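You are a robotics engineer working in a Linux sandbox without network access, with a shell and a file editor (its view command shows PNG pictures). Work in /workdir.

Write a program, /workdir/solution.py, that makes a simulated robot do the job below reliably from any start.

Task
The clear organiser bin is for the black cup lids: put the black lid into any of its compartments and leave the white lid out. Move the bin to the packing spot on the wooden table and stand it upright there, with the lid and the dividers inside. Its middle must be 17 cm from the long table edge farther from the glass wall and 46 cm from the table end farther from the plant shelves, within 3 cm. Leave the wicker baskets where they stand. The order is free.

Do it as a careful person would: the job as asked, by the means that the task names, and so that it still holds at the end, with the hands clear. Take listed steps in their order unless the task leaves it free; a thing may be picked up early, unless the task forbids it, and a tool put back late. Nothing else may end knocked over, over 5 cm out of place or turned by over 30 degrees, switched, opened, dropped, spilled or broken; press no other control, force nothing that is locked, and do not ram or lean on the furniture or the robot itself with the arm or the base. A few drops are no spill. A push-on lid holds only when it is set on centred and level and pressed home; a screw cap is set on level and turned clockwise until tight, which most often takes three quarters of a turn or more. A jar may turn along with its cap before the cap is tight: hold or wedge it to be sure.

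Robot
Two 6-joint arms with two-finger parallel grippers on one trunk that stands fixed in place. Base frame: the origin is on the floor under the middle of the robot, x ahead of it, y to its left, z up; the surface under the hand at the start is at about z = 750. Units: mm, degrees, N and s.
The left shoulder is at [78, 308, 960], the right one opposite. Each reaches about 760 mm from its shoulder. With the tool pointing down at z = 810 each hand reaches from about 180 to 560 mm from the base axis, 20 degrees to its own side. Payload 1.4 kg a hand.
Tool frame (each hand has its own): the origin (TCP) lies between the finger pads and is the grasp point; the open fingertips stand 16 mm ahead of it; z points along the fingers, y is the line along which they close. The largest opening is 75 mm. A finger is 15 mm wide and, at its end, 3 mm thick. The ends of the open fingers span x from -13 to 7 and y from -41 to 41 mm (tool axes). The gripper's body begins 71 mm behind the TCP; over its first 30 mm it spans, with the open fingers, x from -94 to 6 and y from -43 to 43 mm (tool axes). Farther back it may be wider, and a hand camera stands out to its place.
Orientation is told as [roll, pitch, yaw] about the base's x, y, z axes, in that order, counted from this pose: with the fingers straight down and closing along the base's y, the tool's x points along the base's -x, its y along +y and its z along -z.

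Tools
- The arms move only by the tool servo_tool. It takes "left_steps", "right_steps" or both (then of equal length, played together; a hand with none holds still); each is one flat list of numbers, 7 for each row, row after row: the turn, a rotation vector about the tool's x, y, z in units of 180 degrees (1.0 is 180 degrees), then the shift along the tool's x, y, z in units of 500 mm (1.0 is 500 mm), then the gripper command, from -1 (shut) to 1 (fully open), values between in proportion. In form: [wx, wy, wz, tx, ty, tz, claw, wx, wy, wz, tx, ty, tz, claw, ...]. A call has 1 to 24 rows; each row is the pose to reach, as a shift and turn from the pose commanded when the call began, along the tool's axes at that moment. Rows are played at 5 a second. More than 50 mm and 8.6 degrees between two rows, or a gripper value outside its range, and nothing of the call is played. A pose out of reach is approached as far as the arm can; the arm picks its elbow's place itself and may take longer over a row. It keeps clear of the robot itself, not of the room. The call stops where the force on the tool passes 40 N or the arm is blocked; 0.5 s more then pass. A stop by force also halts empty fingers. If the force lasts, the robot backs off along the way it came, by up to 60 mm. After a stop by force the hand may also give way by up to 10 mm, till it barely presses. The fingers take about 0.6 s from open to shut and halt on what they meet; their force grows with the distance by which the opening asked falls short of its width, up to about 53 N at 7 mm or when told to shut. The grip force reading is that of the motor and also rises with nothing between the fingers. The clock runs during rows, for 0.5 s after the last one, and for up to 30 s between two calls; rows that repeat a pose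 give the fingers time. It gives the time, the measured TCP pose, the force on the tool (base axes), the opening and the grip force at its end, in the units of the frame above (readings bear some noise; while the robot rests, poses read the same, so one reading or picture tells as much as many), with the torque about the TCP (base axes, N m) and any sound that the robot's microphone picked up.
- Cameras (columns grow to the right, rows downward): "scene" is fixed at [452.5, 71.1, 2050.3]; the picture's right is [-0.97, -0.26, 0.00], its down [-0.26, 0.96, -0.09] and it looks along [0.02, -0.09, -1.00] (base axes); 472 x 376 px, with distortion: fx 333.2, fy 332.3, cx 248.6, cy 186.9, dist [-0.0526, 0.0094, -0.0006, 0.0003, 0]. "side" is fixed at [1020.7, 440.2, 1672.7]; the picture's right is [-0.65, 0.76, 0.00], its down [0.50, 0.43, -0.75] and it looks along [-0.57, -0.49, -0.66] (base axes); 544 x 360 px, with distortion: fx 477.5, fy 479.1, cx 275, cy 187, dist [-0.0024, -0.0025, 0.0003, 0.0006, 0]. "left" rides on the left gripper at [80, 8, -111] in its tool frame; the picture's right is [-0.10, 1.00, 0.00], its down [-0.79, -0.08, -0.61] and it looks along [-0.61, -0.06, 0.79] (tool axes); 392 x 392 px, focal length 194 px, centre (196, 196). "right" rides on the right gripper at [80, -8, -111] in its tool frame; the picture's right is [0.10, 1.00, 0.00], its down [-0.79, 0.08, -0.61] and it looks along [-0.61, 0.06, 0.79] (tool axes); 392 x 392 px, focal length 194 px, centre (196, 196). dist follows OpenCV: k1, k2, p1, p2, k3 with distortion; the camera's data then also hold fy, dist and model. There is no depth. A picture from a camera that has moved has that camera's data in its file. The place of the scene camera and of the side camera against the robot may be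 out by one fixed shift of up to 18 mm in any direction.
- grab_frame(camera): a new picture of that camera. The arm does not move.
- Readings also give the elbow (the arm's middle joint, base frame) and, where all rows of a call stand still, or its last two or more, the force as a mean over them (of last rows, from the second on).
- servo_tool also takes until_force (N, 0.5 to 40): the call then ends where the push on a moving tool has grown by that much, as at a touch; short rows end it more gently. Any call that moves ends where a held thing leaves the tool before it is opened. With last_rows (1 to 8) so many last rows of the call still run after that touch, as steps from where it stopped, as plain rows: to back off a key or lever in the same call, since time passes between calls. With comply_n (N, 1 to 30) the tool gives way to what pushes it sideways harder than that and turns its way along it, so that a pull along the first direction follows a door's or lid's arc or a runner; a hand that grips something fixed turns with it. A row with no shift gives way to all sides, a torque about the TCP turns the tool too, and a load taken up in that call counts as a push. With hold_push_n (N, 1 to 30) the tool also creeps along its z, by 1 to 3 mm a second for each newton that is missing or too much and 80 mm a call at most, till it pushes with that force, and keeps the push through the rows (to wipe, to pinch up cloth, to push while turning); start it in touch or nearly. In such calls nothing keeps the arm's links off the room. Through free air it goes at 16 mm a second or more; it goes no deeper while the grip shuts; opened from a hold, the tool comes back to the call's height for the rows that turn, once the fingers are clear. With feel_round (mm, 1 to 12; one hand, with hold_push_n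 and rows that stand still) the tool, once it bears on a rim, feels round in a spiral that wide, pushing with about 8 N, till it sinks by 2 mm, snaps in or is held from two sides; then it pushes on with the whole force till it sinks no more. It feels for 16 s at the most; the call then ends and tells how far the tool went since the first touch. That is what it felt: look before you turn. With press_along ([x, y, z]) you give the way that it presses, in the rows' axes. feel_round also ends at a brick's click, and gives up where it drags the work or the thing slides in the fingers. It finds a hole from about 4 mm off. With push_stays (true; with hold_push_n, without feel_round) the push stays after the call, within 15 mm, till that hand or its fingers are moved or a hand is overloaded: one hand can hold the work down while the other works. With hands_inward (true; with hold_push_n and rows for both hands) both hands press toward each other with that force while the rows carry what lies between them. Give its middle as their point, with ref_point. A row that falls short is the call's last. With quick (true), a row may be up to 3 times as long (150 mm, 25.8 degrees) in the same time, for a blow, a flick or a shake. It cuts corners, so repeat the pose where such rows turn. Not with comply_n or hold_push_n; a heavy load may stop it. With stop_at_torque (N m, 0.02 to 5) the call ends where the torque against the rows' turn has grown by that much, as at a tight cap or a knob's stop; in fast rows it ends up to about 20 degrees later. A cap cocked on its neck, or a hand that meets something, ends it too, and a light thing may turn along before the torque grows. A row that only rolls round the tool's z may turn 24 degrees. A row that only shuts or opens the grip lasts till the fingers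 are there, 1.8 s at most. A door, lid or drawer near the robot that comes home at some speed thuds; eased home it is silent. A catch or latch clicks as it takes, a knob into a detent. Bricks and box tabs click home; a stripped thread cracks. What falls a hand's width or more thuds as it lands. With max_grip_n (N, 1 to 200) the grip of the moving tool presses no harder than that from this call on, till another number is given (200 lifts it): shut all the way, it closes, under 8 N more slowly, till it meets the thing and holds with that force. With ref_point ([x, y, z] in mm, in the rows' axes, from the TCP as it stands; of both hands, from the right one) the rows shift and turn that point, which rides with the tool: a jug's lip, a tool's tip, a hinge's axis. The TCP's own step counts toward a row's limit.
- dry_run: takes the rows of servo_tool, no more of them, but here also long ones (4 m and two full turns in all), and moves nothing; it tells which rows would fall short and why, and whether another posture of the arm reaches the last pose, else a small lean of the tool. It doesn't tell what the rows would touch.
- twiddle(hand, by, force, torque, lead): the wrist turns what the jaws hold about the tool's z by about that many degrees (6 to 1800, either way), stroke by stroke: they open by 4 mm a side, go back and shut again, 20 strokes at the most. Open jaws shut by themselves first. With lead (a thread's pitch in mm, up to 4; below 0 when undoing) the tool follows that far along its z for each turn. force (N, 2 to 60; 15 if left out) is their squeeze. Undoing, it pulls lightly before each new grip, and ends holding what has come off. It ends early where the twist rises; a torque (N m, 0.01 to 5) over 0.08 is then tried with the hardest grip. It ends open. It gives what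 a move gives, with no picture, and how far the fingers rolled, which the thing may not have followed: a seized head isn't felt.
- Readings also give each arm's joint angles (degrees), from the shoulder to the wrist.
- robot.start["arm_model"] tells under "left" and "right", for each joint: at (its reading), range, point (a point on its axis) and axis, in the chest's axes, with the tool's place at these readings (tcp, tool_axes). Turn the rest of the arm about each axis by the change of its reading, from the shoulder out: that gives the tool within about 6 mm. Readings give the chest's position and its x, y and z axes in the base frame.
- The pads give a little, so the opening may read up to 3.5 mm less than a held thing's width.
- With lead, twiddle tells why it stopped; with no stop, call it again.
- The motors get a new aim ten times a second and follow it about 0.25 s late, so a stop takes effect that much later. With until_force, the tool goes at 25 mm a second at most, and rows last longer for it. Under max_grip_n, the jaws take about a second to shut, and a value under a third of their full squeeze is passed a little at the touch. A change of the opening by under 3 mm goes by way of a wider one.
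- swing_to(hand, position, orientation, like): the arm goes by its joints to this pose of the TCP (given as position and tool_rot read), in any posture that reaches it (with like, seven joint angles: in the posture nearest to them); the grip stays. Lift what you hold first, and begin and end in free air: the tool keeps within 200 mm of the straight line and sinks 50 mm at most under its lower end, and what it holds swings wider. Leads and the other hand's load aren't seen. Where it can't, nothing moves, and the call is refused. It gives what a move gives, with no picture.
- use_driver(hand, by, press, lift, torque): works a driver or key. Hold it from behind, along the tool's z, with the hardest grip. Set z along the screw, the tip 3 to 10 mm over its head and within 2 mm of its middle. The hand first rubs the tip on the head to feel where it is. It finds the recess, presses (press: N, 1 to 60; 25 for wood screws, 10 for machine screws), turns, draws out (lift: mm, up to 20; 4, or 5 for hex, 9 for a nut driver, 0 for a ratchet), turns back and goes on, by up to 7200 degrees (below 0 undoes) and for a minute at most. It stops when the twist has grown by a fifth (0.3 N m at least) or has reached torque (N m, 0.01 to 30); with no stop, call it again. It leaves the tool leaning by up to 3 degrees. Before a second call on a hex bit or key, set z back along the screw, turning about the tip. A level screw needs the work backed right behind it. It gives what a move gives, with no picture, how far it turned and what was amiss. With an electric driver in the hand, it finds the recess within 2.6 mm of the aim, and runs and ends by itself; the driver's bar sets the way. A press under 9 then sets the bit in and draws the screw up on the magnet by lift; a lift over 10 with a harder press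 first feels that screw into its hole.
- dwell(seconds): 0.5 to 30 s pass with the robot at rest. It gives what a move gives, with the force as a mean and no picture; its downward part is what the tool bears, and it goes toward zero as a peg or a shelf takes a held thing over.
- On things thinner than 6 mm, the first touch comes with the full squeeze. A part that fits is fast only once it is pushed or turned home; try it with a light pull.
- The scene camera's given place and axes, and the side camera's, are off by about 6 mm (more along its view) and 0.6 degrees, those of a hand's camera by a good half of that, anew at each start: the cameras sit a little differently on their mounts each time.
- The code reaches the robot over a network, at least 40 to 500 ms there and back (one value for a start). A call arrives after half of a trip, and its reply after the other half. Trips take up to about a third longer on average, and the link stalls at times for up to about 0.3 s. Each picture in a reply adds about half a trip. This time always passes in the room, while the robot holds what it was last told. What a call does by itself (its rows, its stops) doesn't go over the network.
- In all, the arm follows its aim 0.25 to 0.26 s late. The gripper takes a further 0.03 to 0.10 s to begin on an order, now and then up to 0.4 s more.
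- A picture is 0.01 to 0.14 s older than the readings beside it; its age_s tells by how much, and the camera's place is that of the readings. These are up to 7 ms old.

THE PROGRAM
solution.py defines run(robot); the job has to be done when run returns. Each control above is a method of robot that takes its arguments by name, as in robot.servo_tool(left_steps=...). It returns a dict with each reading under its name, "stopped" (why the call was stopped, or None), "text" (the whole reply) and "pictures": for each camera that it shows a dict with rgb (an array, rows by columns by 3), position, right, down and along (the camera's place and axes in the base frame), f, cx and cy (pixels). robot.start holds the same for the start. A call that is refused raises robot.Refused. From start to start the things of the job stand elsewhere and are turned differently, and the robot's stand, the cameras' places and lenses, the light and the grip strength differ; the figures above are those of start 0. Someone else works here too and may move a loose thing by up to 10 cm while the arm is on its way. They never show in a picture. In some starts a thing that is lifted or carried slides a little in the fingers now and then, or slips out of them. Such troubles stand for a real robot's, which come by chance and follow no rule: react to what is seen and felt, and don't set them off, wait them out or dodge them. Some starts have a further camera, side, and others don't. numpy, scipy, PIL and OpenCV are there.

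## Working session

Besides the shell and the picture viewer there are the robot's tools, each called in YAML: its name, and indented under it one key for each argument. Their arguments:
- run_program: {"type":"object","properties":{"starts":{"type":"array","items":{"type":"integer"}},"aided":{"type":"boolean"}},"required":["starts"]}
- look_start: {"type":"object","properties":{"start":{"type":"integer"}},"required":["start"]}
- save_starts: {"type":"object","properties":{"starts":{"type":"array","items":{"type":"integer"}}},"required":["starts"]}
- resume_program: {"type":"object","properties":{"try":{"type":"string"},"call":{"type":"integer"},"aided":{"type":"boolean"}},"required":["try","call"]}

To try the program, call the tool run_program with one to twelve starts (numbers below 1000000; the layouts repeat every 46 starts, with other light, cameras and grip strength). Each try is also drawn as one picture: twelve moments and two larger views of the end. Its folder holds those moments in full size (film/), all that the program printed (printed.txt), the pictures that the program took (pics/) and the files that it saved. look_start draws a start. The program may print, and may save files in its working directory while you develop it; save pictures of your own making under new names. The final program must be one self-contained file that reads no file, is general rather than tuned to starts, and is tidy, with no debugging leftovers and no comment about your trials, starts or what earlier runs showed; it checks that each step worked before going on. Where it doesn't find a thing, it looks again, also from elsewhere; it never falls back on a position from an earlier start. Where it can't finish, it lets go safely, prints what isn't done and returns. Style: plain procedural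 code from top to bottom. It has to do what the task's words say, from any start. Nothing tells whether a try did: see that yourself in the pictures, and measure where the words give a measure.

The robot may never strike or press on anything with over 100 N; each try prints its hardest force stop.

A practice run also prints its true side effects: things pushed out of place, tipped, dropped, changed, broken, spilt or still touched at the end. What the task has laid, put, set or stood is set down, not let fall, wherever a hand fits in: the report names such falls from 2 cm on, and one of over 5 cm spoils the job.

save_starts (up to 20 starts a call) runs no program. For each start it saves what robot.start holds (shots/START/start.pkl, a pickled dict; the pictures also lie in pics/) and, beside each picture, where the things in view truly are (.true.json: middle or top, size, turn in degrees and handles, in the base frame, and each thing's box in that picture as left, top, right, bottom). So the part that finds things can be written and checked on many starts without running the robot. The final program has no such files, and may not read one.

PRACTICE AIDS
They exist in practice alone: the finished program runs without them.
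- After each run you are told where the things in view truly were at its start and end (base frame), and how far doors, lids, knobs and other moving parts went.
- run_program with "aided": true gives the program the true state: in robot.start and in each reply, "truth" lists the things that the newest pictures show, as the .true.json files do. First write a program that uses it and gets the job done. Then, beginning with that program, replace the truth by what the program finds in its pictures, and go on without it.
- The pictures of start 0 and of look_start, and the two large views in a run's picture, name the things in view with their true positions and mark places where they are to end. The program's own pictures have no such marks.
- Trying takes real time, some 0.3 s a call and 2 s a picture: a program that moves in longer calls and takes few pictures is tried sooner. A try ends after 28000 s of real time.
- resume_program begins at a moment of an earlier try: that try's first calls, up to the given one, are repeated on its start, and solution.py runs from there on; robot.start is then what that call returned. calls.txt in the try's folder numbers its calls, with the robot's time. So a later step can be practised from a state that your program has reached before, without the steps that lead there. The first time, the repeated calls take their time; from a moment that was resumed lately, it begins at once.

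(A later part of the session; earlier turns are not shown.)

```bash
cd /workdir && wc -l main.py && cat mk.sh && sed -n 1,330p main.py
```

```text
1050 main.py
#!/bin/bash
cat main.py tail.py "$@" > solution.py
"""Stands the organiser bin on the packing spot and puts the black cup lid into it.

The right hand pinches the bin's low front wall and slides the bin over the table. The lid is wider than
the gripper opens, so the left hand pinches it where it overhangs what it lies on.

Lengths are in mm, angles in degrees. A tool pose is a pair (position, axes). The place of a thing is
[x, y, z, tilt about x, tilt about y, yaw]. The table's x runs away from the robot, towards the glass
wall, and its y to the left, towards the plant shelves.
"""
from itertools import product
from types import SimpleNamespace

import cv2
import numpy as np
from scipy.spatial.transform import Rotation

TABLE_Z = 750.0
SPOT = (170.0, 460.0, 0.0)          # from the table's near right corner
EDGE_RIM, END_RIM = 5.0, 10.0       # the table reaches this far beyond the border seen from above

# The bin's bright edges from the middle of its foot, left half; the low wall is at -x.
BIN_EDGES = [
    [(123.5, 0, 176), (123.5, 167, 176), (115, 188, 176), (94, 196.5, 176), (-48, 196.5, 176), (-69, 196, 169),
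     (-93, 194, 146), (-112.5, 189, 116), (-123.5, 172, 74), (-123.5, 0, 74)],
    [(-5, 0, 131), (-5, 185, 131)],
    [(111, 60, 131), (-41, 60, 131), (-72, 60, 129), (-100, 60, 113), (-118, 60, 85)]]
BIN_LEDGE = [(121.5, 0, 154), (121.5, 166, 154), (113, 186, 154), (93, 194, 154), (-70, 194, 154)]
# Their straight, level stretches: middle, axis along which they run, length.
BIN_BARS = [((123.5, 0, 176), 1, 320), ((-123.5, 0, 74), 1, 340), ((-5, 0, 131), 1, 360),
            ((25, 196.5, 176), 0, 140), ((25, -196.5, 176), 0, 140), ((30, 60, 131), 0, 160), ((30, -60, 131), 0, 160)]
BIN_FLOOR = 4.0

LID_RADIUS = 46.7
LID_HEIGHT = 18.5
LID_PROFILE = [(LID_RADIUS, 0), (45, 8), (38.5, LID_HEIGHT)]
COVER_THICKNESS = 8.0
COVER_HEIGHT = 103.0                # of the lidded basket
OVERHANG_DEPTH = 17.0               # how far the lid's middle is to lie behind the cover's edge for the pinch
FIRST_DEPTH, GRIP_DEPTH = 9.0, 28.0  # how far the lid reaches behind the TCP when pinched and when carried
CARRY_PITCH = 36.0                  # up to this the lid rests on the lower finger even if the grip gives
RELEASE_PITCH = 52.0                # of the hand when it stands the lid in the bin
LAST_PITCH, LAST_LEAN = 60.0, 35.0  # of the hand and of the lid when that leaves the finger
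LOOSE_OPENING = 30.0

PLATE_FRONT = 165.0                 # of the plate that carries the arms
FULL_OPENING = 75.0
FINGERTIP = 16.0
# Outlines of the open fingertips as the left hand's camera sees them, in the tool's axes.
FINGER_OUTLINES = [
    [(6, -48.2, -13.1), (6, -44.5, 4.4), (6, -42, 16.3), (6, -38.2, 16.3), (-1, -37.5, 13.6), (-3.2, -37.5, 12.7),
     (-10.3, -37.5, 5.7)],
    [(-15.1, 37.5, 2.6), (-7.3, 37.5, 12.2), (-2.1, 37.5, 16.5), (6, 38.2, 16.3), (6, 41.3, 16.3), (6, 43.7, 2.4),
     (6, 45.9, -8.5), (6, 52.7, -25.1)]]
WRIST = np.array([-44.0, 0, -166])  # where the last two joints' axes meet, in the tool's axes
STRAIGHT_ELBOW = 20.0
JOINTS = [0, 1, 3, 4, 5, 6]         # the entries of a joint reading that move
JOINT_LAG = np.array([0.2, 0.38, 0.37, 0.3, 0.25, 0.22])
TOOL_DOWN = np.diag([-1.0, 1.0, -1.0])
SIDES = {'left': 1, 'right': -1}
VIEW_AXES = ('right', 'down', 'along')


class Setback(Exception):
    """A step did not work; the job goes on from a fresh look."""


# ---------------------------------------------------------------- geometry

def turn(vector):
    return cv2.Rodrigues(np.radians(np.array(vector, float)))[0]


def turn_vector(axes):
    return np.degrees(Rotation.from_matrix(axes).as_rotvec())


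def yawed(angle):
    return turn([0, 0, angle])


def tool_axes(azimuth, pitch, roll=0):
    """Axes of a tool that points `pitch` below level. With a roll of 90 one finger is above the other."""
    return yawed(azimuth) @ turn([0, pitch - 90, 0]) @ TOOL_DOWN @ yawed(roll)


def axes_of(place):
    return turn([place[3], place[4], 0]) @ yawed(place[5])


def to_base(place, points):
    return place[:3] + np.asarray(points, float) @ axes_of(place).T


def to_local(place, points):
    return (np.asarray(points, float) - place[:3]) @ axes_of(place)


def pose_at(place, point, azimuth, pitch, roll=0):
    return to_base(place, point), axes_of(place) @ tool_axes(azimuth, pitch, roll)


def raised(pose, height):
    return pose[0] + [0, 0, height], pose[1]


def backed(pose, distance):
    return pose[0] - distance * pose[1][:, 2], pose[1]


def points_along(lines, step):
    """Evenly spaced points on polylines, and the directions there."""
    points, directions = [], []
    for line in lines:
        for a, b in zip(np.array(line, float), np.array(line[1:], float)):
            length = np.linalg.norm(b - a)
            count = max(1, round(length / step))
            points += [a + (b - a) * (k + 0.5) / count for k in range(count)]
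            directions += [(b - a) / length] * count
    return np.array(points), np.array(directions)


# ---------------------------------------------------------------- arms

def connect(robot):
    bot = SimpleNamespace(robot=robot, reading=robot.start, aim={}, opening={}, mount={}, table_yaw=0.0,
                          camera_shift={name: np.zeros(3) for name in ('left', 'right', 'scene')}, finger_match=0.0,
                          lid_source=None, holds_bin=False, undone='the table was not found, so nothing was moved')
    for hand in SIDES:
        position, axes = bot.aim[hand] = tool_pose(bot, hand)
        bot.opening[hand] = FULL_OPENING
        picture = robot.start['pictures'][hand]
        bot.mount[hand] = dict(picture, position=(picture['position'] - position) @ axes,
                               **{name: picture[name] @ axes for name in VIEW_AXES})
    return bot


def tool_pose(bot, hand):
    axes = Rotation.from_euler('xyz', bot.reading[hand + '_tool_rot'], degrees=True).as_matrix() @ TOOL_DOWN
    return np.array(bot.reading[hand + '_position'], float), axes


def arm_chain(bot, hand, angles):
    """The tool's pose at these joint angles, and a point on each joint's axis with its direction."""
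    model = bot.robot.start['arm_model'][hand]
    axes, origin = np.eye(3), np.array(bot.robot.start['chest position'], float)
    points, directions = [], []
    for angle, joint in zip(angles, JOINTS):
        point, direction = np.array(model['point'][joint]), np.array(model['axis'][joint])
        points.append(axes @ point + origin)
        directions.append(axes @ direction)
        step = turn(direction * (angle - model['at'][joint]))
        origin, axes = origin + axes @ (point - step @ point), axes @ step
    pose = axes @ model['tcp'] + origin, axes @ np.array(model['tool_axes']).T
    return pose, np.array(points), np.array(directions)


def shoulder(bot, hand):
    return arm_chain(bot, hand, np.zeros(6))[1][0]


def solve_arm(bot, hand, pose):
    """Joint angles for a pose and their least distance from a limit, which is -1 for a pose out of reach."""
    low, high = np.array(bot.robot.start['arm_model'][hand]['range'])[JOINTS].T
    low[2] = STRAIGHT_ELBOW
    wrist = pose[0] + pose[1] @ WRIST - shoulder(bot, hand)
    angles = np.array([-SIDES[hand] * np.degrees(np.arctan2(wrist[1], wrist[0])), 25, 90, 20, 90, 0])
    for _ in range(50):
        (position, axes), points, directions = arm_chain(bot, hand, angles)
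        error = np.r_[pose[0] - position, 200 * np.radians(turn_vector(pose[1] @ axes.T))]
        if np.linalg.norm(error) < 0.05:
            return angles, min((angles - low).min(), (high - angles).min())
        jacobian = np.vstack([np.cross(directions, position - points).T, 200 * directions.T])
        step = np.degrees(np.linalg.solve(jacobian.T @ jacobian + 20 * np.eye(6), jacobian.T @ error))
        angles = np.clip(angles + step * min(1, 20 / np.abs(step).max()), low, high)
    return angles, -1


def joint_path(bot, hand, pose, count):
    """The tool's poses on the way to `pose` when all joints turn evenly."""
    start, goal = solve_arm(bot, hand, bot.aim[hand])[0], solve_arm(bot, hand, pose)[0]
    return [arm_chain(bot, hand, angles)[0] for angles in np.linspace(start, goal, count)]


def steps(bot, hand, poses, openings):
    """The argument that gives servo_tool or dry_run one row for each pose."""
    position, axes = bot.aim[hand]
    rows = [[*turn_vector(axes.T @ pose[1]) / 180, *(pose[0] - position) @ axes / 500, 2 * opening / FULL_OPENING - 1]
            for pose, opening in zip(poses, openings)]
    return {hand + '_steps': np.ravel(rows).tolist()}


def reachable(bot, hand, poses, margin=4):
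    """Whether the arm can go through these poses, with room at its joints' limits and clear of the robot itself."""
    if any(solve_arm(bot, hand, pose)[1] < margin for pose in poses):
        return False
    path = joint_path(bot, hand, poses[0], 8)[1:] + poses[1:]
    return 'fall short' not in bot.robot.dry_run(**steps(bot, hand, path, [bot.opening[hand]] * len(path)))['text']


def first_reachable(bot, hand, poses, purpose, margin=4):
    for pose in poses:
        if reachable(bot, hand, [pose], margin):
            return pose
    raise Setback(f'the {hand} hand cannot reach {purpose}')


def play(bot, hand, poses, opening=None, **options):
    """Sends one row for each pose, while the fingers go evenly to `opening`."""
    last = bot.opening[hand] if opening is None else opening
    openings = np.linspace(bot.opening[hand], last, len(poses) + 1)[1:]
    for first in range(0, len(poses), 24):
        part = slice(first, first + 24)
        bot.reading = bot.robot.servo_tool(**steps(bot, hand, poses[part], openings[part]), **options)
        bot.aim[hand], bot.opening[hand] = poses[part][-1], openings[part][-1]
        if bot.reading['stopped'] or 'out of reach' in bot.reading['text']:
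            bot.aim[hand] = tool_pose(bot, hand)
            raise Setback(f'the {hand} hand stopped: {bot.reading["stopped"] or "out of reach"}')


def straight(start, end, stride, least=1):
    rotation = turn_vector(start[1].T @ end[1])
    count = int(np.ceil(max(1, least, np.linalg.norm(end[0] - start[0]) / stride, np.linalg.norm(rotation) / 7.5)))
    return [(start[0] + (end[0] - start[0]) * k / count, start[1] @ turn(rotation * k / count))
            for k in range(1, count + 1)]


def led(bot, hand, pose):
    """The pose to command so that the joints, which stop short by their friction, come to rest at `pose`."""
    now, goal = solve_arm(bot, hand, tool_pose(bot, hand))[0], solve_arm(bot, hand, pose)[0]
    plain = arm_chain(bot, hand, goal)[0]
    ahead = arm_chain(bot, hand, goal + JOINT_LAG * np.clip((goal - now) / 0.2, -1, 1))[0]
    return pose[0] + ahead[0] - plain[0], ahead[1] @ plain[1].T @ pose[1]


def bend_needed(bot, hand, pose):
    """How far the shoulder or the elbow has to turn for this pose. A stretched arm sways if that goes fast."""
    angles, margin = solve_arm(bot, hand, pose)
    if margin < 0:
        raise Setback(f'a pose is out of reach of the {hand} hand')
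    return np.abs(angles - solve_arm(bot, hand, bot.aim[hand])[0])[:3].max()


def move(bot, hand, pose, stride=35, opening=None):
    """Moves the tool along a straight line, by `stride` in each row at most."""
    least = 4 * bend_needed(bot, hand, pose) / stride
    play(bot, hand, straight(bot.aim[hand], led(bot, hand, pose), stride, least), opening)


def swing(bot, hand, pose, opening=None):
    """Moves through free air by turning all joints evenly."""
    poses = joint_path(bot, hand, pose, 2 + int(bend_needed(bot, hand, pose) / 6))
    while any(len(straight(a, b, 42)) > 1 for a, b in zip(poses, poses[1:])):
        poses = joint_path(bot, hand, pose, len(poses) + 1)
    play(bot, hand, straight(bot.aim[hand], poses[0], 42)[:-1] + poses, opening)


def set_fingers(bot, hand, opening, **options):
    """Opens or shuts the fingers in place and gives the opening that they come to."""
    bot.opening[hand] = opening
    play(bot, hand, [bot.aim[hand]] * 4, **options)
    return bot.reading[hand + '_opening']


def rise(bot, hand, height=1000.0):
    """Lifts the hand straight up, leaning the tool outwards where the wrist needs it."""
    position, axes = tool_pose(bot, hand)
    if position[2] < height - 20:
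        outwards = position - shoulder(bot, hand)
        hinge = np.array([outwards[1], -outwards[0], 0]) / np.hypot(*outwards[:2])
        poses = [(np.r_[position[:2], height], turn(hinge * lean) @ axes) for lean in (0, 10, 20, 30, -10, -20, -30)]
        move(bot, hand, first_reachable(bot, hand, poses, 'a place above the things', 0.5), 25)


def park(bot, hand):
    """Brings the hand up and to its own side, out of the scene camera's way.

    Rows are relative, so the move ends with an absolute one, which cancels what they have drifted.
    """
    azimuth = bot.table_yaw + 75 * SIDES[hand]
    pose = np.r_[shoulder(bot, hand)[:2], 1020] + yawed(azimuth) @ [300, 0, 0], tool_axes(azimuth, 75)
    if np.linalg.norm(pose[0] - bot.aim[hand][0]) > 1:
        rise(bot, hand)
        swing(bot, hand, pose, FULL_OPENING)
        orientation = Rotation.from_matrix(pose[1] @ TOOL_DOWN).as_euler('xyz', degrees=True)
        bot.reading = bot.robot.swing_to(hand=hand, position=pose[0].tolist(), orientation=orientation.tolist(),
                                         like=list(bot.reading[hand + '_joint angles']))
        bot.aim[hand] = pose


# ---------------------------------------------------------------- pictures

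def project(picture, points):
    offset = np.asarray(points, float) - picture['position']
    depth = offset @ picture['along']
    depth = np.where(depth > 1, depth, np.nan)
    x, y = offset @ picture['right'] / depth, offset @ picture['down'] / depth
    if 'dist' in picture:
        k1, k2, p1, p2, k3 = picture['dist']
        r2 = x * x + y * y
        radial = 1 + r2 * (k1 + r2 * (k2 + r2 * k3))
        x, y = (x * radial + 2 * p1 * x * y + p2 * (r2 + 2 * x * x),
                y * radial + 2 * p2 * x * y + p1 * (r2 + 2 * y * y))
    return np.stack([picture['cx'] + picture['f'] * x, picture['cy'] + picture.get('fy', picture['f']) * y], -1)


def on_level(picture, pixels, z):
    """Where the rays of these pixels meet the height z."""
    matrix = np.array([[picture['f'], 0, picture['cx']], [0, picture.get('fy', picture['f']), picture['cy']], [0, 0, 1]])
    flat = cv2.undistortPoints(np.float64(pixels).reshape(-1, 1, 2), matrix, np.float64(picture.get('dist', [0] * 5)))
    rays = flat[:, :, 0] * picture['right'] + flat[:, :, 1] * picture['down'] + picture['along']
    return picture['position'] + rays * (z - picture['position'][2]) / np.minimum(rays[:, 2:], -1e-3)


def hand_mask(mount, opening):
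    """The pixels of a hand's camera that the gripper itself covers."""
    finger = np.array([(7, 0, 17), (7, 5, 17), (-4, 0, 17), (-16, 0, 3), (-50, 0, -55), (7, 0, -72), (7, 29, -62),
                       (7, 29, -72)]) + [0, opening / 2, 0]
    body = [(x, y, z) for x in (7, -94) for y in (-52, 52) for z in (-66, -130)]
    mask = np.zeros(mount['rgb'].shape[:2], np.uint8)
    for part in (finger, finger * [1, -1, 1], body):
        cv2.fillConvexPoly(mask, cv2.convexHull(np.int32(project(mount, part))), 1)
    return cv2.dilate(mask, np.ones((7, 7))) > 0


def steady_picture(bot, hand):
    """A picture of a hand's camera, taken again while the arm still sways."""
    for _ in range(5):
        position, axes = tool_pose(bot, hand)
        picture = bot.robot.grab_frame(camera=hand)['pictures'][hand]
        if np.linalg.norm(picture['position'] - position - axes @ bot.mount[hand]['position']) < 2.2:
```

```bash
cd /workdir && sed -n 330,700p main.py
```

```text
        if np.linalg.norm(picture['position'] - position - axes @ bot.mount[hand]['position']) < 2.2:
            break
        bot.reading = bot.robot.dwell(seconds=0.7)
    return picture


def look(bot, camera):
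    """A new picture, with the camera's place corrected and with `hidden` marking what the gripper covers."""
    if camera == 'scene':
        picture = bot.robot.grab_frame(camera=camera)['pictures'][camera]
        return dict(picture, position=picture['position'] + bot.camera_shift[camera],
                    hidden=np.zeros(picture['rgb'].shape[:2], bool))
    picture = steady_picture(bot, camera)
    if camera == 'left' and bot.opening[camera] == FULL_OPENING:
        calibrate_on_fingers(bot, picture)
    mount = dict(bot.mount[camera], position=bot.mount[camera]['position'] + bot.camera_shift[camera])
    return dict(picture, position=picture['position'] + tool_pose(bot, camera)[1] @ bot.camera_shift[camera],
                hidden=hand_mask(mount, bot.reading[camera + '_opening']))


def look_towards(bot, hand, point):
    """A wide view of the table from a hand held high, in the direction of `point`."""
    heading = point - shoulder(bot, hand)
    azimuth = np.degrees(np.arctan2(heading[1], heading[0]))
    position = np.r_[shoulder(bot, hand)[:2], 1100] + yawed(azimuth) @ [250, 0, 0]
    poses = [(position, tool_axes(azimuth, pitch)) for pitch in (68, 62, 56)]
    swing(bot, hand, first_reachable(bot, hand, poses, 'a view of the table'), 0)
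    return look(bot, hand)


def shade(picture, channel):
    """The logarithm of one colour, so that contrasts do not depend on the light; NaN where hidden."""
    image = np.log(cv2.GaussianBlur(picture['rgb'][..., channel].astype(np.float32), (0, 0), 0.7) + 25)
    return np.where(picture.get('hidden', False), np.float32(np.nan), image)


def sample(image, pixels):
    table = np.nan_to_num(pixels, nan=-99).astype(np.float32).reshape(-1, pixels.shape[-2], 2)
    values = cv2.remap(image, table, None, cv2.INTER_LINEAR, borderMode=cv2.BORDER_CONSTANT, borderValue=np.nan)
    return values.reshape(pixels.shape[:-1])


def across(directions):
    return directions[..., ::-1] * [1, -1] / np.linalg.norm(directions, axis=-1, keepdims=True)


def fit_outline(outline, response, guess, spread, reaches, least, shifts=(0,)):
    """Moves a model onto the edges of a picture.

    outline(values) gives the model's pixels and their normals, response(pixels, normals) tells how much the
    picture looks like the edge there, and `spread` how far each value may be from its guess. One fit begins at
    each of the `shifts` from the guess. Gives the best one's values, and for each of its points whether it lies
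    on an edge and whether it is in view.
    """
    guess, stiffness, fits = np.array(guess, float), 1 / np.square(spread), []
    for shift in shifts:
        values = guess + shift
        for reach in reaches:
            pixels, normals = outline(values)
            offsets = np.linspace(-reach, reach, 33)
            strength = response(pixels[:, None] + offsets[:, None] * normals[:, None], normals[:, None])
            in_view = np.isfinite(strength[:, len(offsets) // 2])
            strength = np.nan_to_num(strength) * (1 - 0.3 * (offsets / reach) ** 2)
            found, gaps = in_view & (strength.max(1) > least), offsets[strength.argmax(1)]
            jacobian = np.nan_to_num([np.sum((outline(values + step)[0] - pixels) * normals, 1) / 0.01
                                      for step in 0.01 * np.eye(len(values))]).T
            change = np.zeros(len(values))
            for sharpness in range(1, 7):
                weights = found / (1 + ((gaps - jacobian @ change) / max(0.5, reach / sharpness)) ** 2) ** 2 / 1.5
                change = np.linalg.solve(jacobian.T @ (weights[:, None] * jacobian) + np.diag(stiffness),
                                         jacobian.T @ (weights * gaps) + stiffness * (guess - values))
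            values = values + change
        fits.append((values, found & (np.abs(gaps - jacobian @ change) < 1.2), in_view))
    return max(fits, key=lambda fit: fit[1].sum())


def level_shifts(reach, step):
    offsets = sorted(range(-reach, reach + 1, step), key=abs)
    return [[x, y, 0, 0, 0, 0] for x in offsets for y in offsets]


def brightening(image):
    return lambda pixels, normals: sample(image, pixels + normals) - sample(image, pixels - normals)


def calibrate_on_fingers(bot, picture):
    """Finds where the left camera sits against its open fingertips, and keeps the clearest measurement."""
    points, directions = points_along(FINGER_OUTLINES, 1.5)

    def outline(shift):
        pixels = project(bot.mount['left'], points - shift)
        return pixels, across(project(bot.mount['left'], points - shift + directions) - pixels)

    shift, matched, _ = fit_outline(outline, brightening(shade(picture, 0)), [0, 0, 0], [5, 5, 6], (12, 8, 4, 2, 2), 0.12)
    if matched.mean() > max(bot.finger_match, 0.6):
        bot.camera_shift['left'], bot.finger_match = shift, matched.mean()


# ---------------------------------------------------------------- finding the table

def table_border(picture):
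    """Points round the table top as far as it is seen, and for each whether it is more than the picture's frame."""
    rgb = cv2.GaussianBlur(picture['rgb'].astype(np.float32), (0, 0), 1)
    warmth = rgb[..., 0] - rgb[..., 2]
    level = np.percentile(warmth, 92)
    wood = (warmth > max(0.25 * level, 8)) & (rgb[..., 0] > 0.5 * np.median(rgb[warmth >= level, 0]))
    wood = cv2.morphologyEx(np.uint8(wood), cv2.MORPH_OPEN, np.ones((3, 3)))
    patches = [contour[:, 0] for contour in cv2.findContours(wood, cv2.RETR_EXTERNAL, cv2.CHAIN_APPROX_NONE)[0]
               if cv2.contourArea(contour) > 900]
    if not patches:
        raise Setback('the table is not in view')
    pixels = np.vstack(patches)
    inside = np.all((pixels > 2) & (pixels < np.array(wood.shape[::-1]) - 3), 1)
    return on_level(picture, pixels, TABLE_Z), inside


def outer_edge(points, real, azimuth, jut):
    """The side of a border that faces away from `azimuth`: its points and the length over which it is seen.

    Wooden parts under the table top may show beyond that side by as much as `jut`.
    """
    depth, along = (points @ yawed(azimuth)).T[:2]
    bands = real & (np.abs(depth - np.percentile(depth, 1) - np.arange(0, jut, 2)[:, None]) < 6)
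    on_edge = bands[bands.sum(1).argmax()]
    return points[on_edge], 20 * len(set(along[on_edge] // 20))


def find_near_edge(picture):
    """The yaw of the table and the distance of its near edge from the robot."""
    points, real = table_border(picture)
    yaw = max(np.arange(-60, 60.5, 0.5), key=lambda azimuth: len(outer_edge(points, real, azimuth, 90)[0]))
    edge, length = outer_edge(points, real, yaw, 90)
    if length < 250:
        raise Setback('the near edge of the table is not in view')
    depth, along = (edge @ yawed(yaw)).T[:2]
    yaw -= np.degrees(np.polyfit(along, depth, 1)[0])
    return yaw, np.median(edge @ yawed(yaw)[:, 0]) - EDGE_RIM


def find_right_end(picture, yaw, near):
    """Where the right end of the table lies along the table's y, or None."""
    points, real = table_border(picture)
    nearby = np.abs(points @ yawed(yaw)[:, 0] - near - 300) < 350
    if not nearby.any():
        return None
    edge, length = outer_edge(points[nearby], real[nearby], yaw + 90, 14)
    return np.median(edge @ yawed(yaw)[:, 1]) - END_RIM if length >= 160 else None


# ---------------------------------------------------------------- finding the bin

def search_bin(picture, around, reach, yaws):
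    """The place within `reach` where the bin's straight edges best match the bright lines of the picture."""
    image, step, rim = shade(picture, 2), 4, 50
    ticks = step * np.arange(-reach // step - rim, reach // step + rim + 1)
    grid = np.stack(np.meshgrid(ticks, ticks, [0], indexing='ij'), -1)[:, :, 0]
    best, place = -np.inf, None
    for yaw in yaws:
        centre, score = np.r_[around[:5], around[5] + yaw], 0
        for middle, axis, length in BIN_BARS:
            view = sample(image, project(picture, to_base(centre, grid + middle)))
            line = view - (np.roll(view, 2, 1 - axis) + np.roll(view, -2, 1 - axis)) / 2
            line = cv2.blur(np.clip(np.nan_to_num(line), -0.15, 0.15), np.roll([1, length // step], axis))
            score = score + cv2.dilate(line, np.ones((3, 3)))[rim:-rim, rim:-rim] * np.sqrt(length)
        score = cv2.blur(score, (3, 3))
        if score.max() > best:
            offset = grid[rim:-rim, rim:-rim].reshape(-1, 3)[score.argmax()]
            best, place = score.max(), np.r_[to_base(centre, offset), centre[3:]]
    return place


def fit_bin(picture, guess, spread, shifts=(0,)):
    """The bin's place near `guess`, or None. `spread` is the doubt in height and in tilt.

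    Only from nearby does the ledge under the rim show as a line of its own.
    """
    image = shade(picture, 2)
    lines = BIN_EDGES + [BIN_LEDGE] * int(np.linalg.norm(guess[:3] - picture['position']) < 700)
    points, directions = points_along(lines + [np.array(line) * [1, -1, 1] for line in lines], 10)
    distances = np.linalg.norm(to_base(guess, points) - picture['position'], axis=1)
    widths = np.maximum(2, 4.5 * picture['f'] / distances)[:, None, None]

    def outline(place):
        pixels = project(picture, to_base(place, points))
        return pixels, across(project(picture, to_base(place, points + directions)) - pixels)

    def bright_line(pixels, normals):
        a, b = sample(image, pixels - widths * normals), sample(image, pixels + widths * normals)
        return sample(image, pixels) - 0.75 * np.maximum(a, b) - 0.25 * np.minimum(a, b)

    place, matched, in_view = fit_outline(outline, bright_line, guess, [30, 30, spread[0], spread[1], spread[1], 5],
                                          (12, 9, 6, 4, 3, 2, 2), 0.03, shifts)
    lengthwise = np.abs(directions[:, 1]) > 0.7
    clear = all(matched[part].sum() > max(10, 0.5 * in_view[part].sum()) for part in (lengthwise, ~lengthwise))
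    return place if clear else None


def find_bin(picture, around, reach, turned, spread=(4, 0.3)):
    """The upright bin's place within `reach` and `turned` degrees of `around`, or None."""
    upright = np.r_[around[:2], TABLE_Z, 0, 0, around[5]]
    return fit_bin(picture, search_bin(picture, upright, reach, np.arange(-turned, turned + 1, 4)), spread)


def refit_bin(picture, box):
    """The bin's place as the readings of the arm that took the picture have it, their errors included; or None.

    The fits begin from the places where the bin would appear if the hand leaned and lay off its readings.
    """
    ray = box[:3] - picture['position']
    errors = product((0, -3, 3, -6, 6), (0, -3, 3), (0, -20, 20), (0, -20, 20))
    return fit_bin(picture, box, (16, 4), [np.r_[turn([a, b, 0]) @ ray - ray + [x, y, 0], a, b, 0] for a, b, x, y in errors])


def follow_bin(picture, box, reach):
    seen = refit_bin(picture, box)
    if seen is None or np.linalg.norm(seen[:3] - box[:3]) > reach:
        raise Setback('the bin is not where it was')
    return seen


# ---------------------------------------------------------------- finding the lid

def lid_rings(count):
    angles = np.linspace(0, 2 * np.pi, count, endpoint=False)
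    return np.array([np.c_[radius * np.cos(angles), radius * np.sin(angles), z + 0 * angles] for radius, z in LID_PROFILE])


def lid_silhouette(picture, place, rings=lid_rings(72)):
    """Pixels round the lid with their outward normals."""
    pixels = project(picture, to_base(place, rings))
    normals = across(np.roll(pixels[1], -1, 0) - np.roll(pixels[1], 1, 0))
    normals *= np.sign(np.sum(normals * (pixels[1] - pixels[1].mean(0))))
    return pixels[np.sum(pixels * normals, -1).argmax(0), np.arange(len(normals))], normals


def lid_shade(picture, warmth=0, floor=0):
    """A picture in which the black lid is dark, with its small glints removed.

    `warmth` sets wood and wicker off from the lid's grey reflections, and `floor` evens out what is dark.
    """
    red, _, blue = np.float32(picture['rgb']).transpose(2, 0, 1)
    image = cv2.morphologyEx(red + warmth * np.maximum(red - blue, 0), cv2.MORPH_OPEN, np.ones((3, 3)))
    return shade(dict(picture, rgb=image[..., None] + floor), 0)


def fit_lid(picture, guess, reach, spread):
    """The lid's place within about `reach` of `guess`, or None. `spread` is the doubt in x, y, z and tilt."""
    place, matched, in_view = fit_outline(
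        lambda values: lid_silhouette(picture, values), brightening(lid_shade(picture, 2, 50)), guess,
        [*spread, spread[-1], 0.01], (12, 8, 5, 3, 2, 2) if reach else (6, 4, 3, 2, 2), 0.07, level_shifts(reach, 12))
    return place if matched.sum() > max(16, 0.55 * in_view.sum()) else None


def find_lid(picture, table, heights, least):
    """The place on the table where a ring of the lid's size is darkest against what is round it, or None.

    The lid's flat top may mirror a lamp, so only its rim counts. A full match scores 1; it must pass `least`.
    """
    image, step = lid_shade(picture), 4
    grid = np.stack(np.meshgrid(np.arange(-60, 860, step), np.arange(-60, 1420, step), [0], indexing='ij'), -1)[:, :, 0]
    best, lid = least, None
    for z in heights:
        points = to_base(np.r_[table[:2], z, table[3:]], grid)
        view, score = sample(image, project(picture, points + [0, 0, LID_HEIGHT / 3])), 0
        for angle in range(0, 360, 15):
            shifts = np.int32(np.round(np.outer([39, 44, 54, 59], yawed(angle)[0, :2]) / step))
            views = [np.roll(view, shift, (0, 1)) for shift in shifts]
            score = score + np.tanh(np.nan_to_num(np.minimum(*views[2:]) - np.minimum(*views[:2])) / 0.3) / 24
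        score = np.where(grid[..., 0] > 0, cv2.blur(score, (3, 3)), 0)
        if score.max() > best:
            best, lid = score.max(), np.r_[points.reshape(-1, 3)[score.argmax()], 0, 0, table[5]]
    return lid


def find_cover_edge(picture, lid):
    """How far the lid's middle lies behind the near edge of the basket's cover, and that edge's yaw; or None.

    The edge juts out a little over the basket's white lining, the first whitish line in front of the lid.
    """
    whiteness = shade(picture, 2) - 0.7 * shade(picture, 0)
    depths, yaws = np.arange(-20.0, 200), lid[5] + np.arange(-12, 13)
    grid = np.stack(np.meshgrid(-depths, np.arange(-110, 201, 5), [-COVER_THICKNESS], indexing='ij'), -1)[:, :, 0]
    beside_lid = np.linalg.norm(grid, axis=2) > LID_RADIUS + 12
    scores = []
    for yaw in yaws:
        view = np.where(beside_lid, sample(whiteness, project(picture, to_base(np.r_[lid[:5], yaw], grid))), np.nan)
        score = np.clip(np.nan_to_num(view[4:] - view[:-4]), -0.4, 0.4).sum(1)
        scores.append(np.convolve(score, [0.25, 0.5, 0.25], 'same'))
    scores = np.array(scores)
    clear = np.flatnonzero(scores.max(0) > 2.4)
    if len(clear) == 0:
        return None
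    nearest = scores[:, :clear[0] + 22]
    row, column = np.unravel_index(nearest.argmax(), nearest.shape)
    return depths[2 + column] + 3, yaws[row]


# ---------------------------------------------------------------- the table and the bin

def survey(bot):
    """Clears the view and gives the place of the table's near right corner."""
    for hand in SIDES:
        rise(bot, hand)
    bot.table_yaw, near = find_near_edge(look(bot, 'scene'))
    for hand in SIDES:
        park(bot, hand)
    picture = look(bot, 'scene')
    middle = np.r_[yawed(bot.table_yaw) @ [near + 350, -200, TABLE_Z], 0, 0, bot.table_yaw]
    box = find_bin(picture, middle, 450, 24, (10, 0.3))
    if box is None:
        box = look_for_bin(bot, middle)
    else:
        correction = np.array([0, 0, TABLE_Z - box[2]])
        bot.camera_shift['scene'] += correction
        picture['position'] += correction
        box[:3] += correction
    yaw, near = find_near_edge(picture)
    end = find_right_end(picture, yaw, near)
    if end is None:
        end = right_end_from_hand(bot, box, yaw, near)
    return np.r_[yawed(yaw) @ [near, end, TABLE_Z], 0, 0, yaw]


def look_for_bin(bot, around):
    """Looks over the table with the right hand for a bin that the scene camera does not show."""
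    for aside in (0, -250, 250):
        box = find_bin(look_towards(bot, 'right', to_base(around, [0, aside, 0])), around, 450, 32, (12, 3))
        if box is not None:
            return np.r_[box[:2], TABLE_Z, 0, 0, box[5]]
    raise Setback('the bin is nowhere in view')


def right_end_from_hand(bot, box, yaw, near):
    """Looks at the table's end together with the bin, whose known place corrects that of the hand's camera."""
    for aside in (200, 300, 100):
        picture = look_towards(bot, 'right', to_base(box, [0, -aside, 0]))
        seen = refit_bin(picture, box)
        if seen is not None:
            correction = axes_of(box) @ axes_of(seen).T
            end = find_right_end(dict(picture, position=to_base(box, to_local(seen, picture['position'])),
                                      **{name: correction @ picture[name] for name in VIEW_AXES}), yaw, near)
            if end is not None:
                return end
    raise Setback('the end of the table is not in view')


def wall_grasp(box, roll, height=0, pitch=85):
    return pose_at(box, [-122, 0, 66 + height], 0, pitch, roll)


def clear_of_robot(spot, shift):
    """The spot, turned as far as needed for the bin to stay clear of the robot's plate, which may overhang the table."""
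    spot = spot.copy()
    corners = np.array([(-124, 172, 0), (-120, 184, 0), (-112, 190, 0)])
    while abs(spot[5]) > 2 and to_base(spot, corners * [1, np.sign(spot[5]), 1])[:, 0].min() + shift < PLATE_FRONT + 15:
        spot[5] -= np.sign(spot[5])
    return spot


def slide_bin(bot, box, spot):
    """Pinches the bin's low wall with the right hand and slides the bin to the spot."""
    def margin(roll):
        poses = [wall_grasp(place, roll, height) for place in (box, clear_of_robot(spot, 0)) for height in (0, 70)]
        return min(solve_arm(bot, 'right', pose)[1] for pose in poses)

    roll = max((90, -90), key=margin)
    views = [wall_grasp(box, roll, 170, pitch) for pitch in (75, 65, 55)]
    swing(bot, 'right', first_reachable(bot, 'right', views, 'the bin'), 44)
    seen = follow_bin(look(bot, 'right'), box, 70)
    move(bot, 'right', wall_grasp(seen, roll, 70))
    seen = follow_bin(look(bot, 'right'), seen, 25)
```

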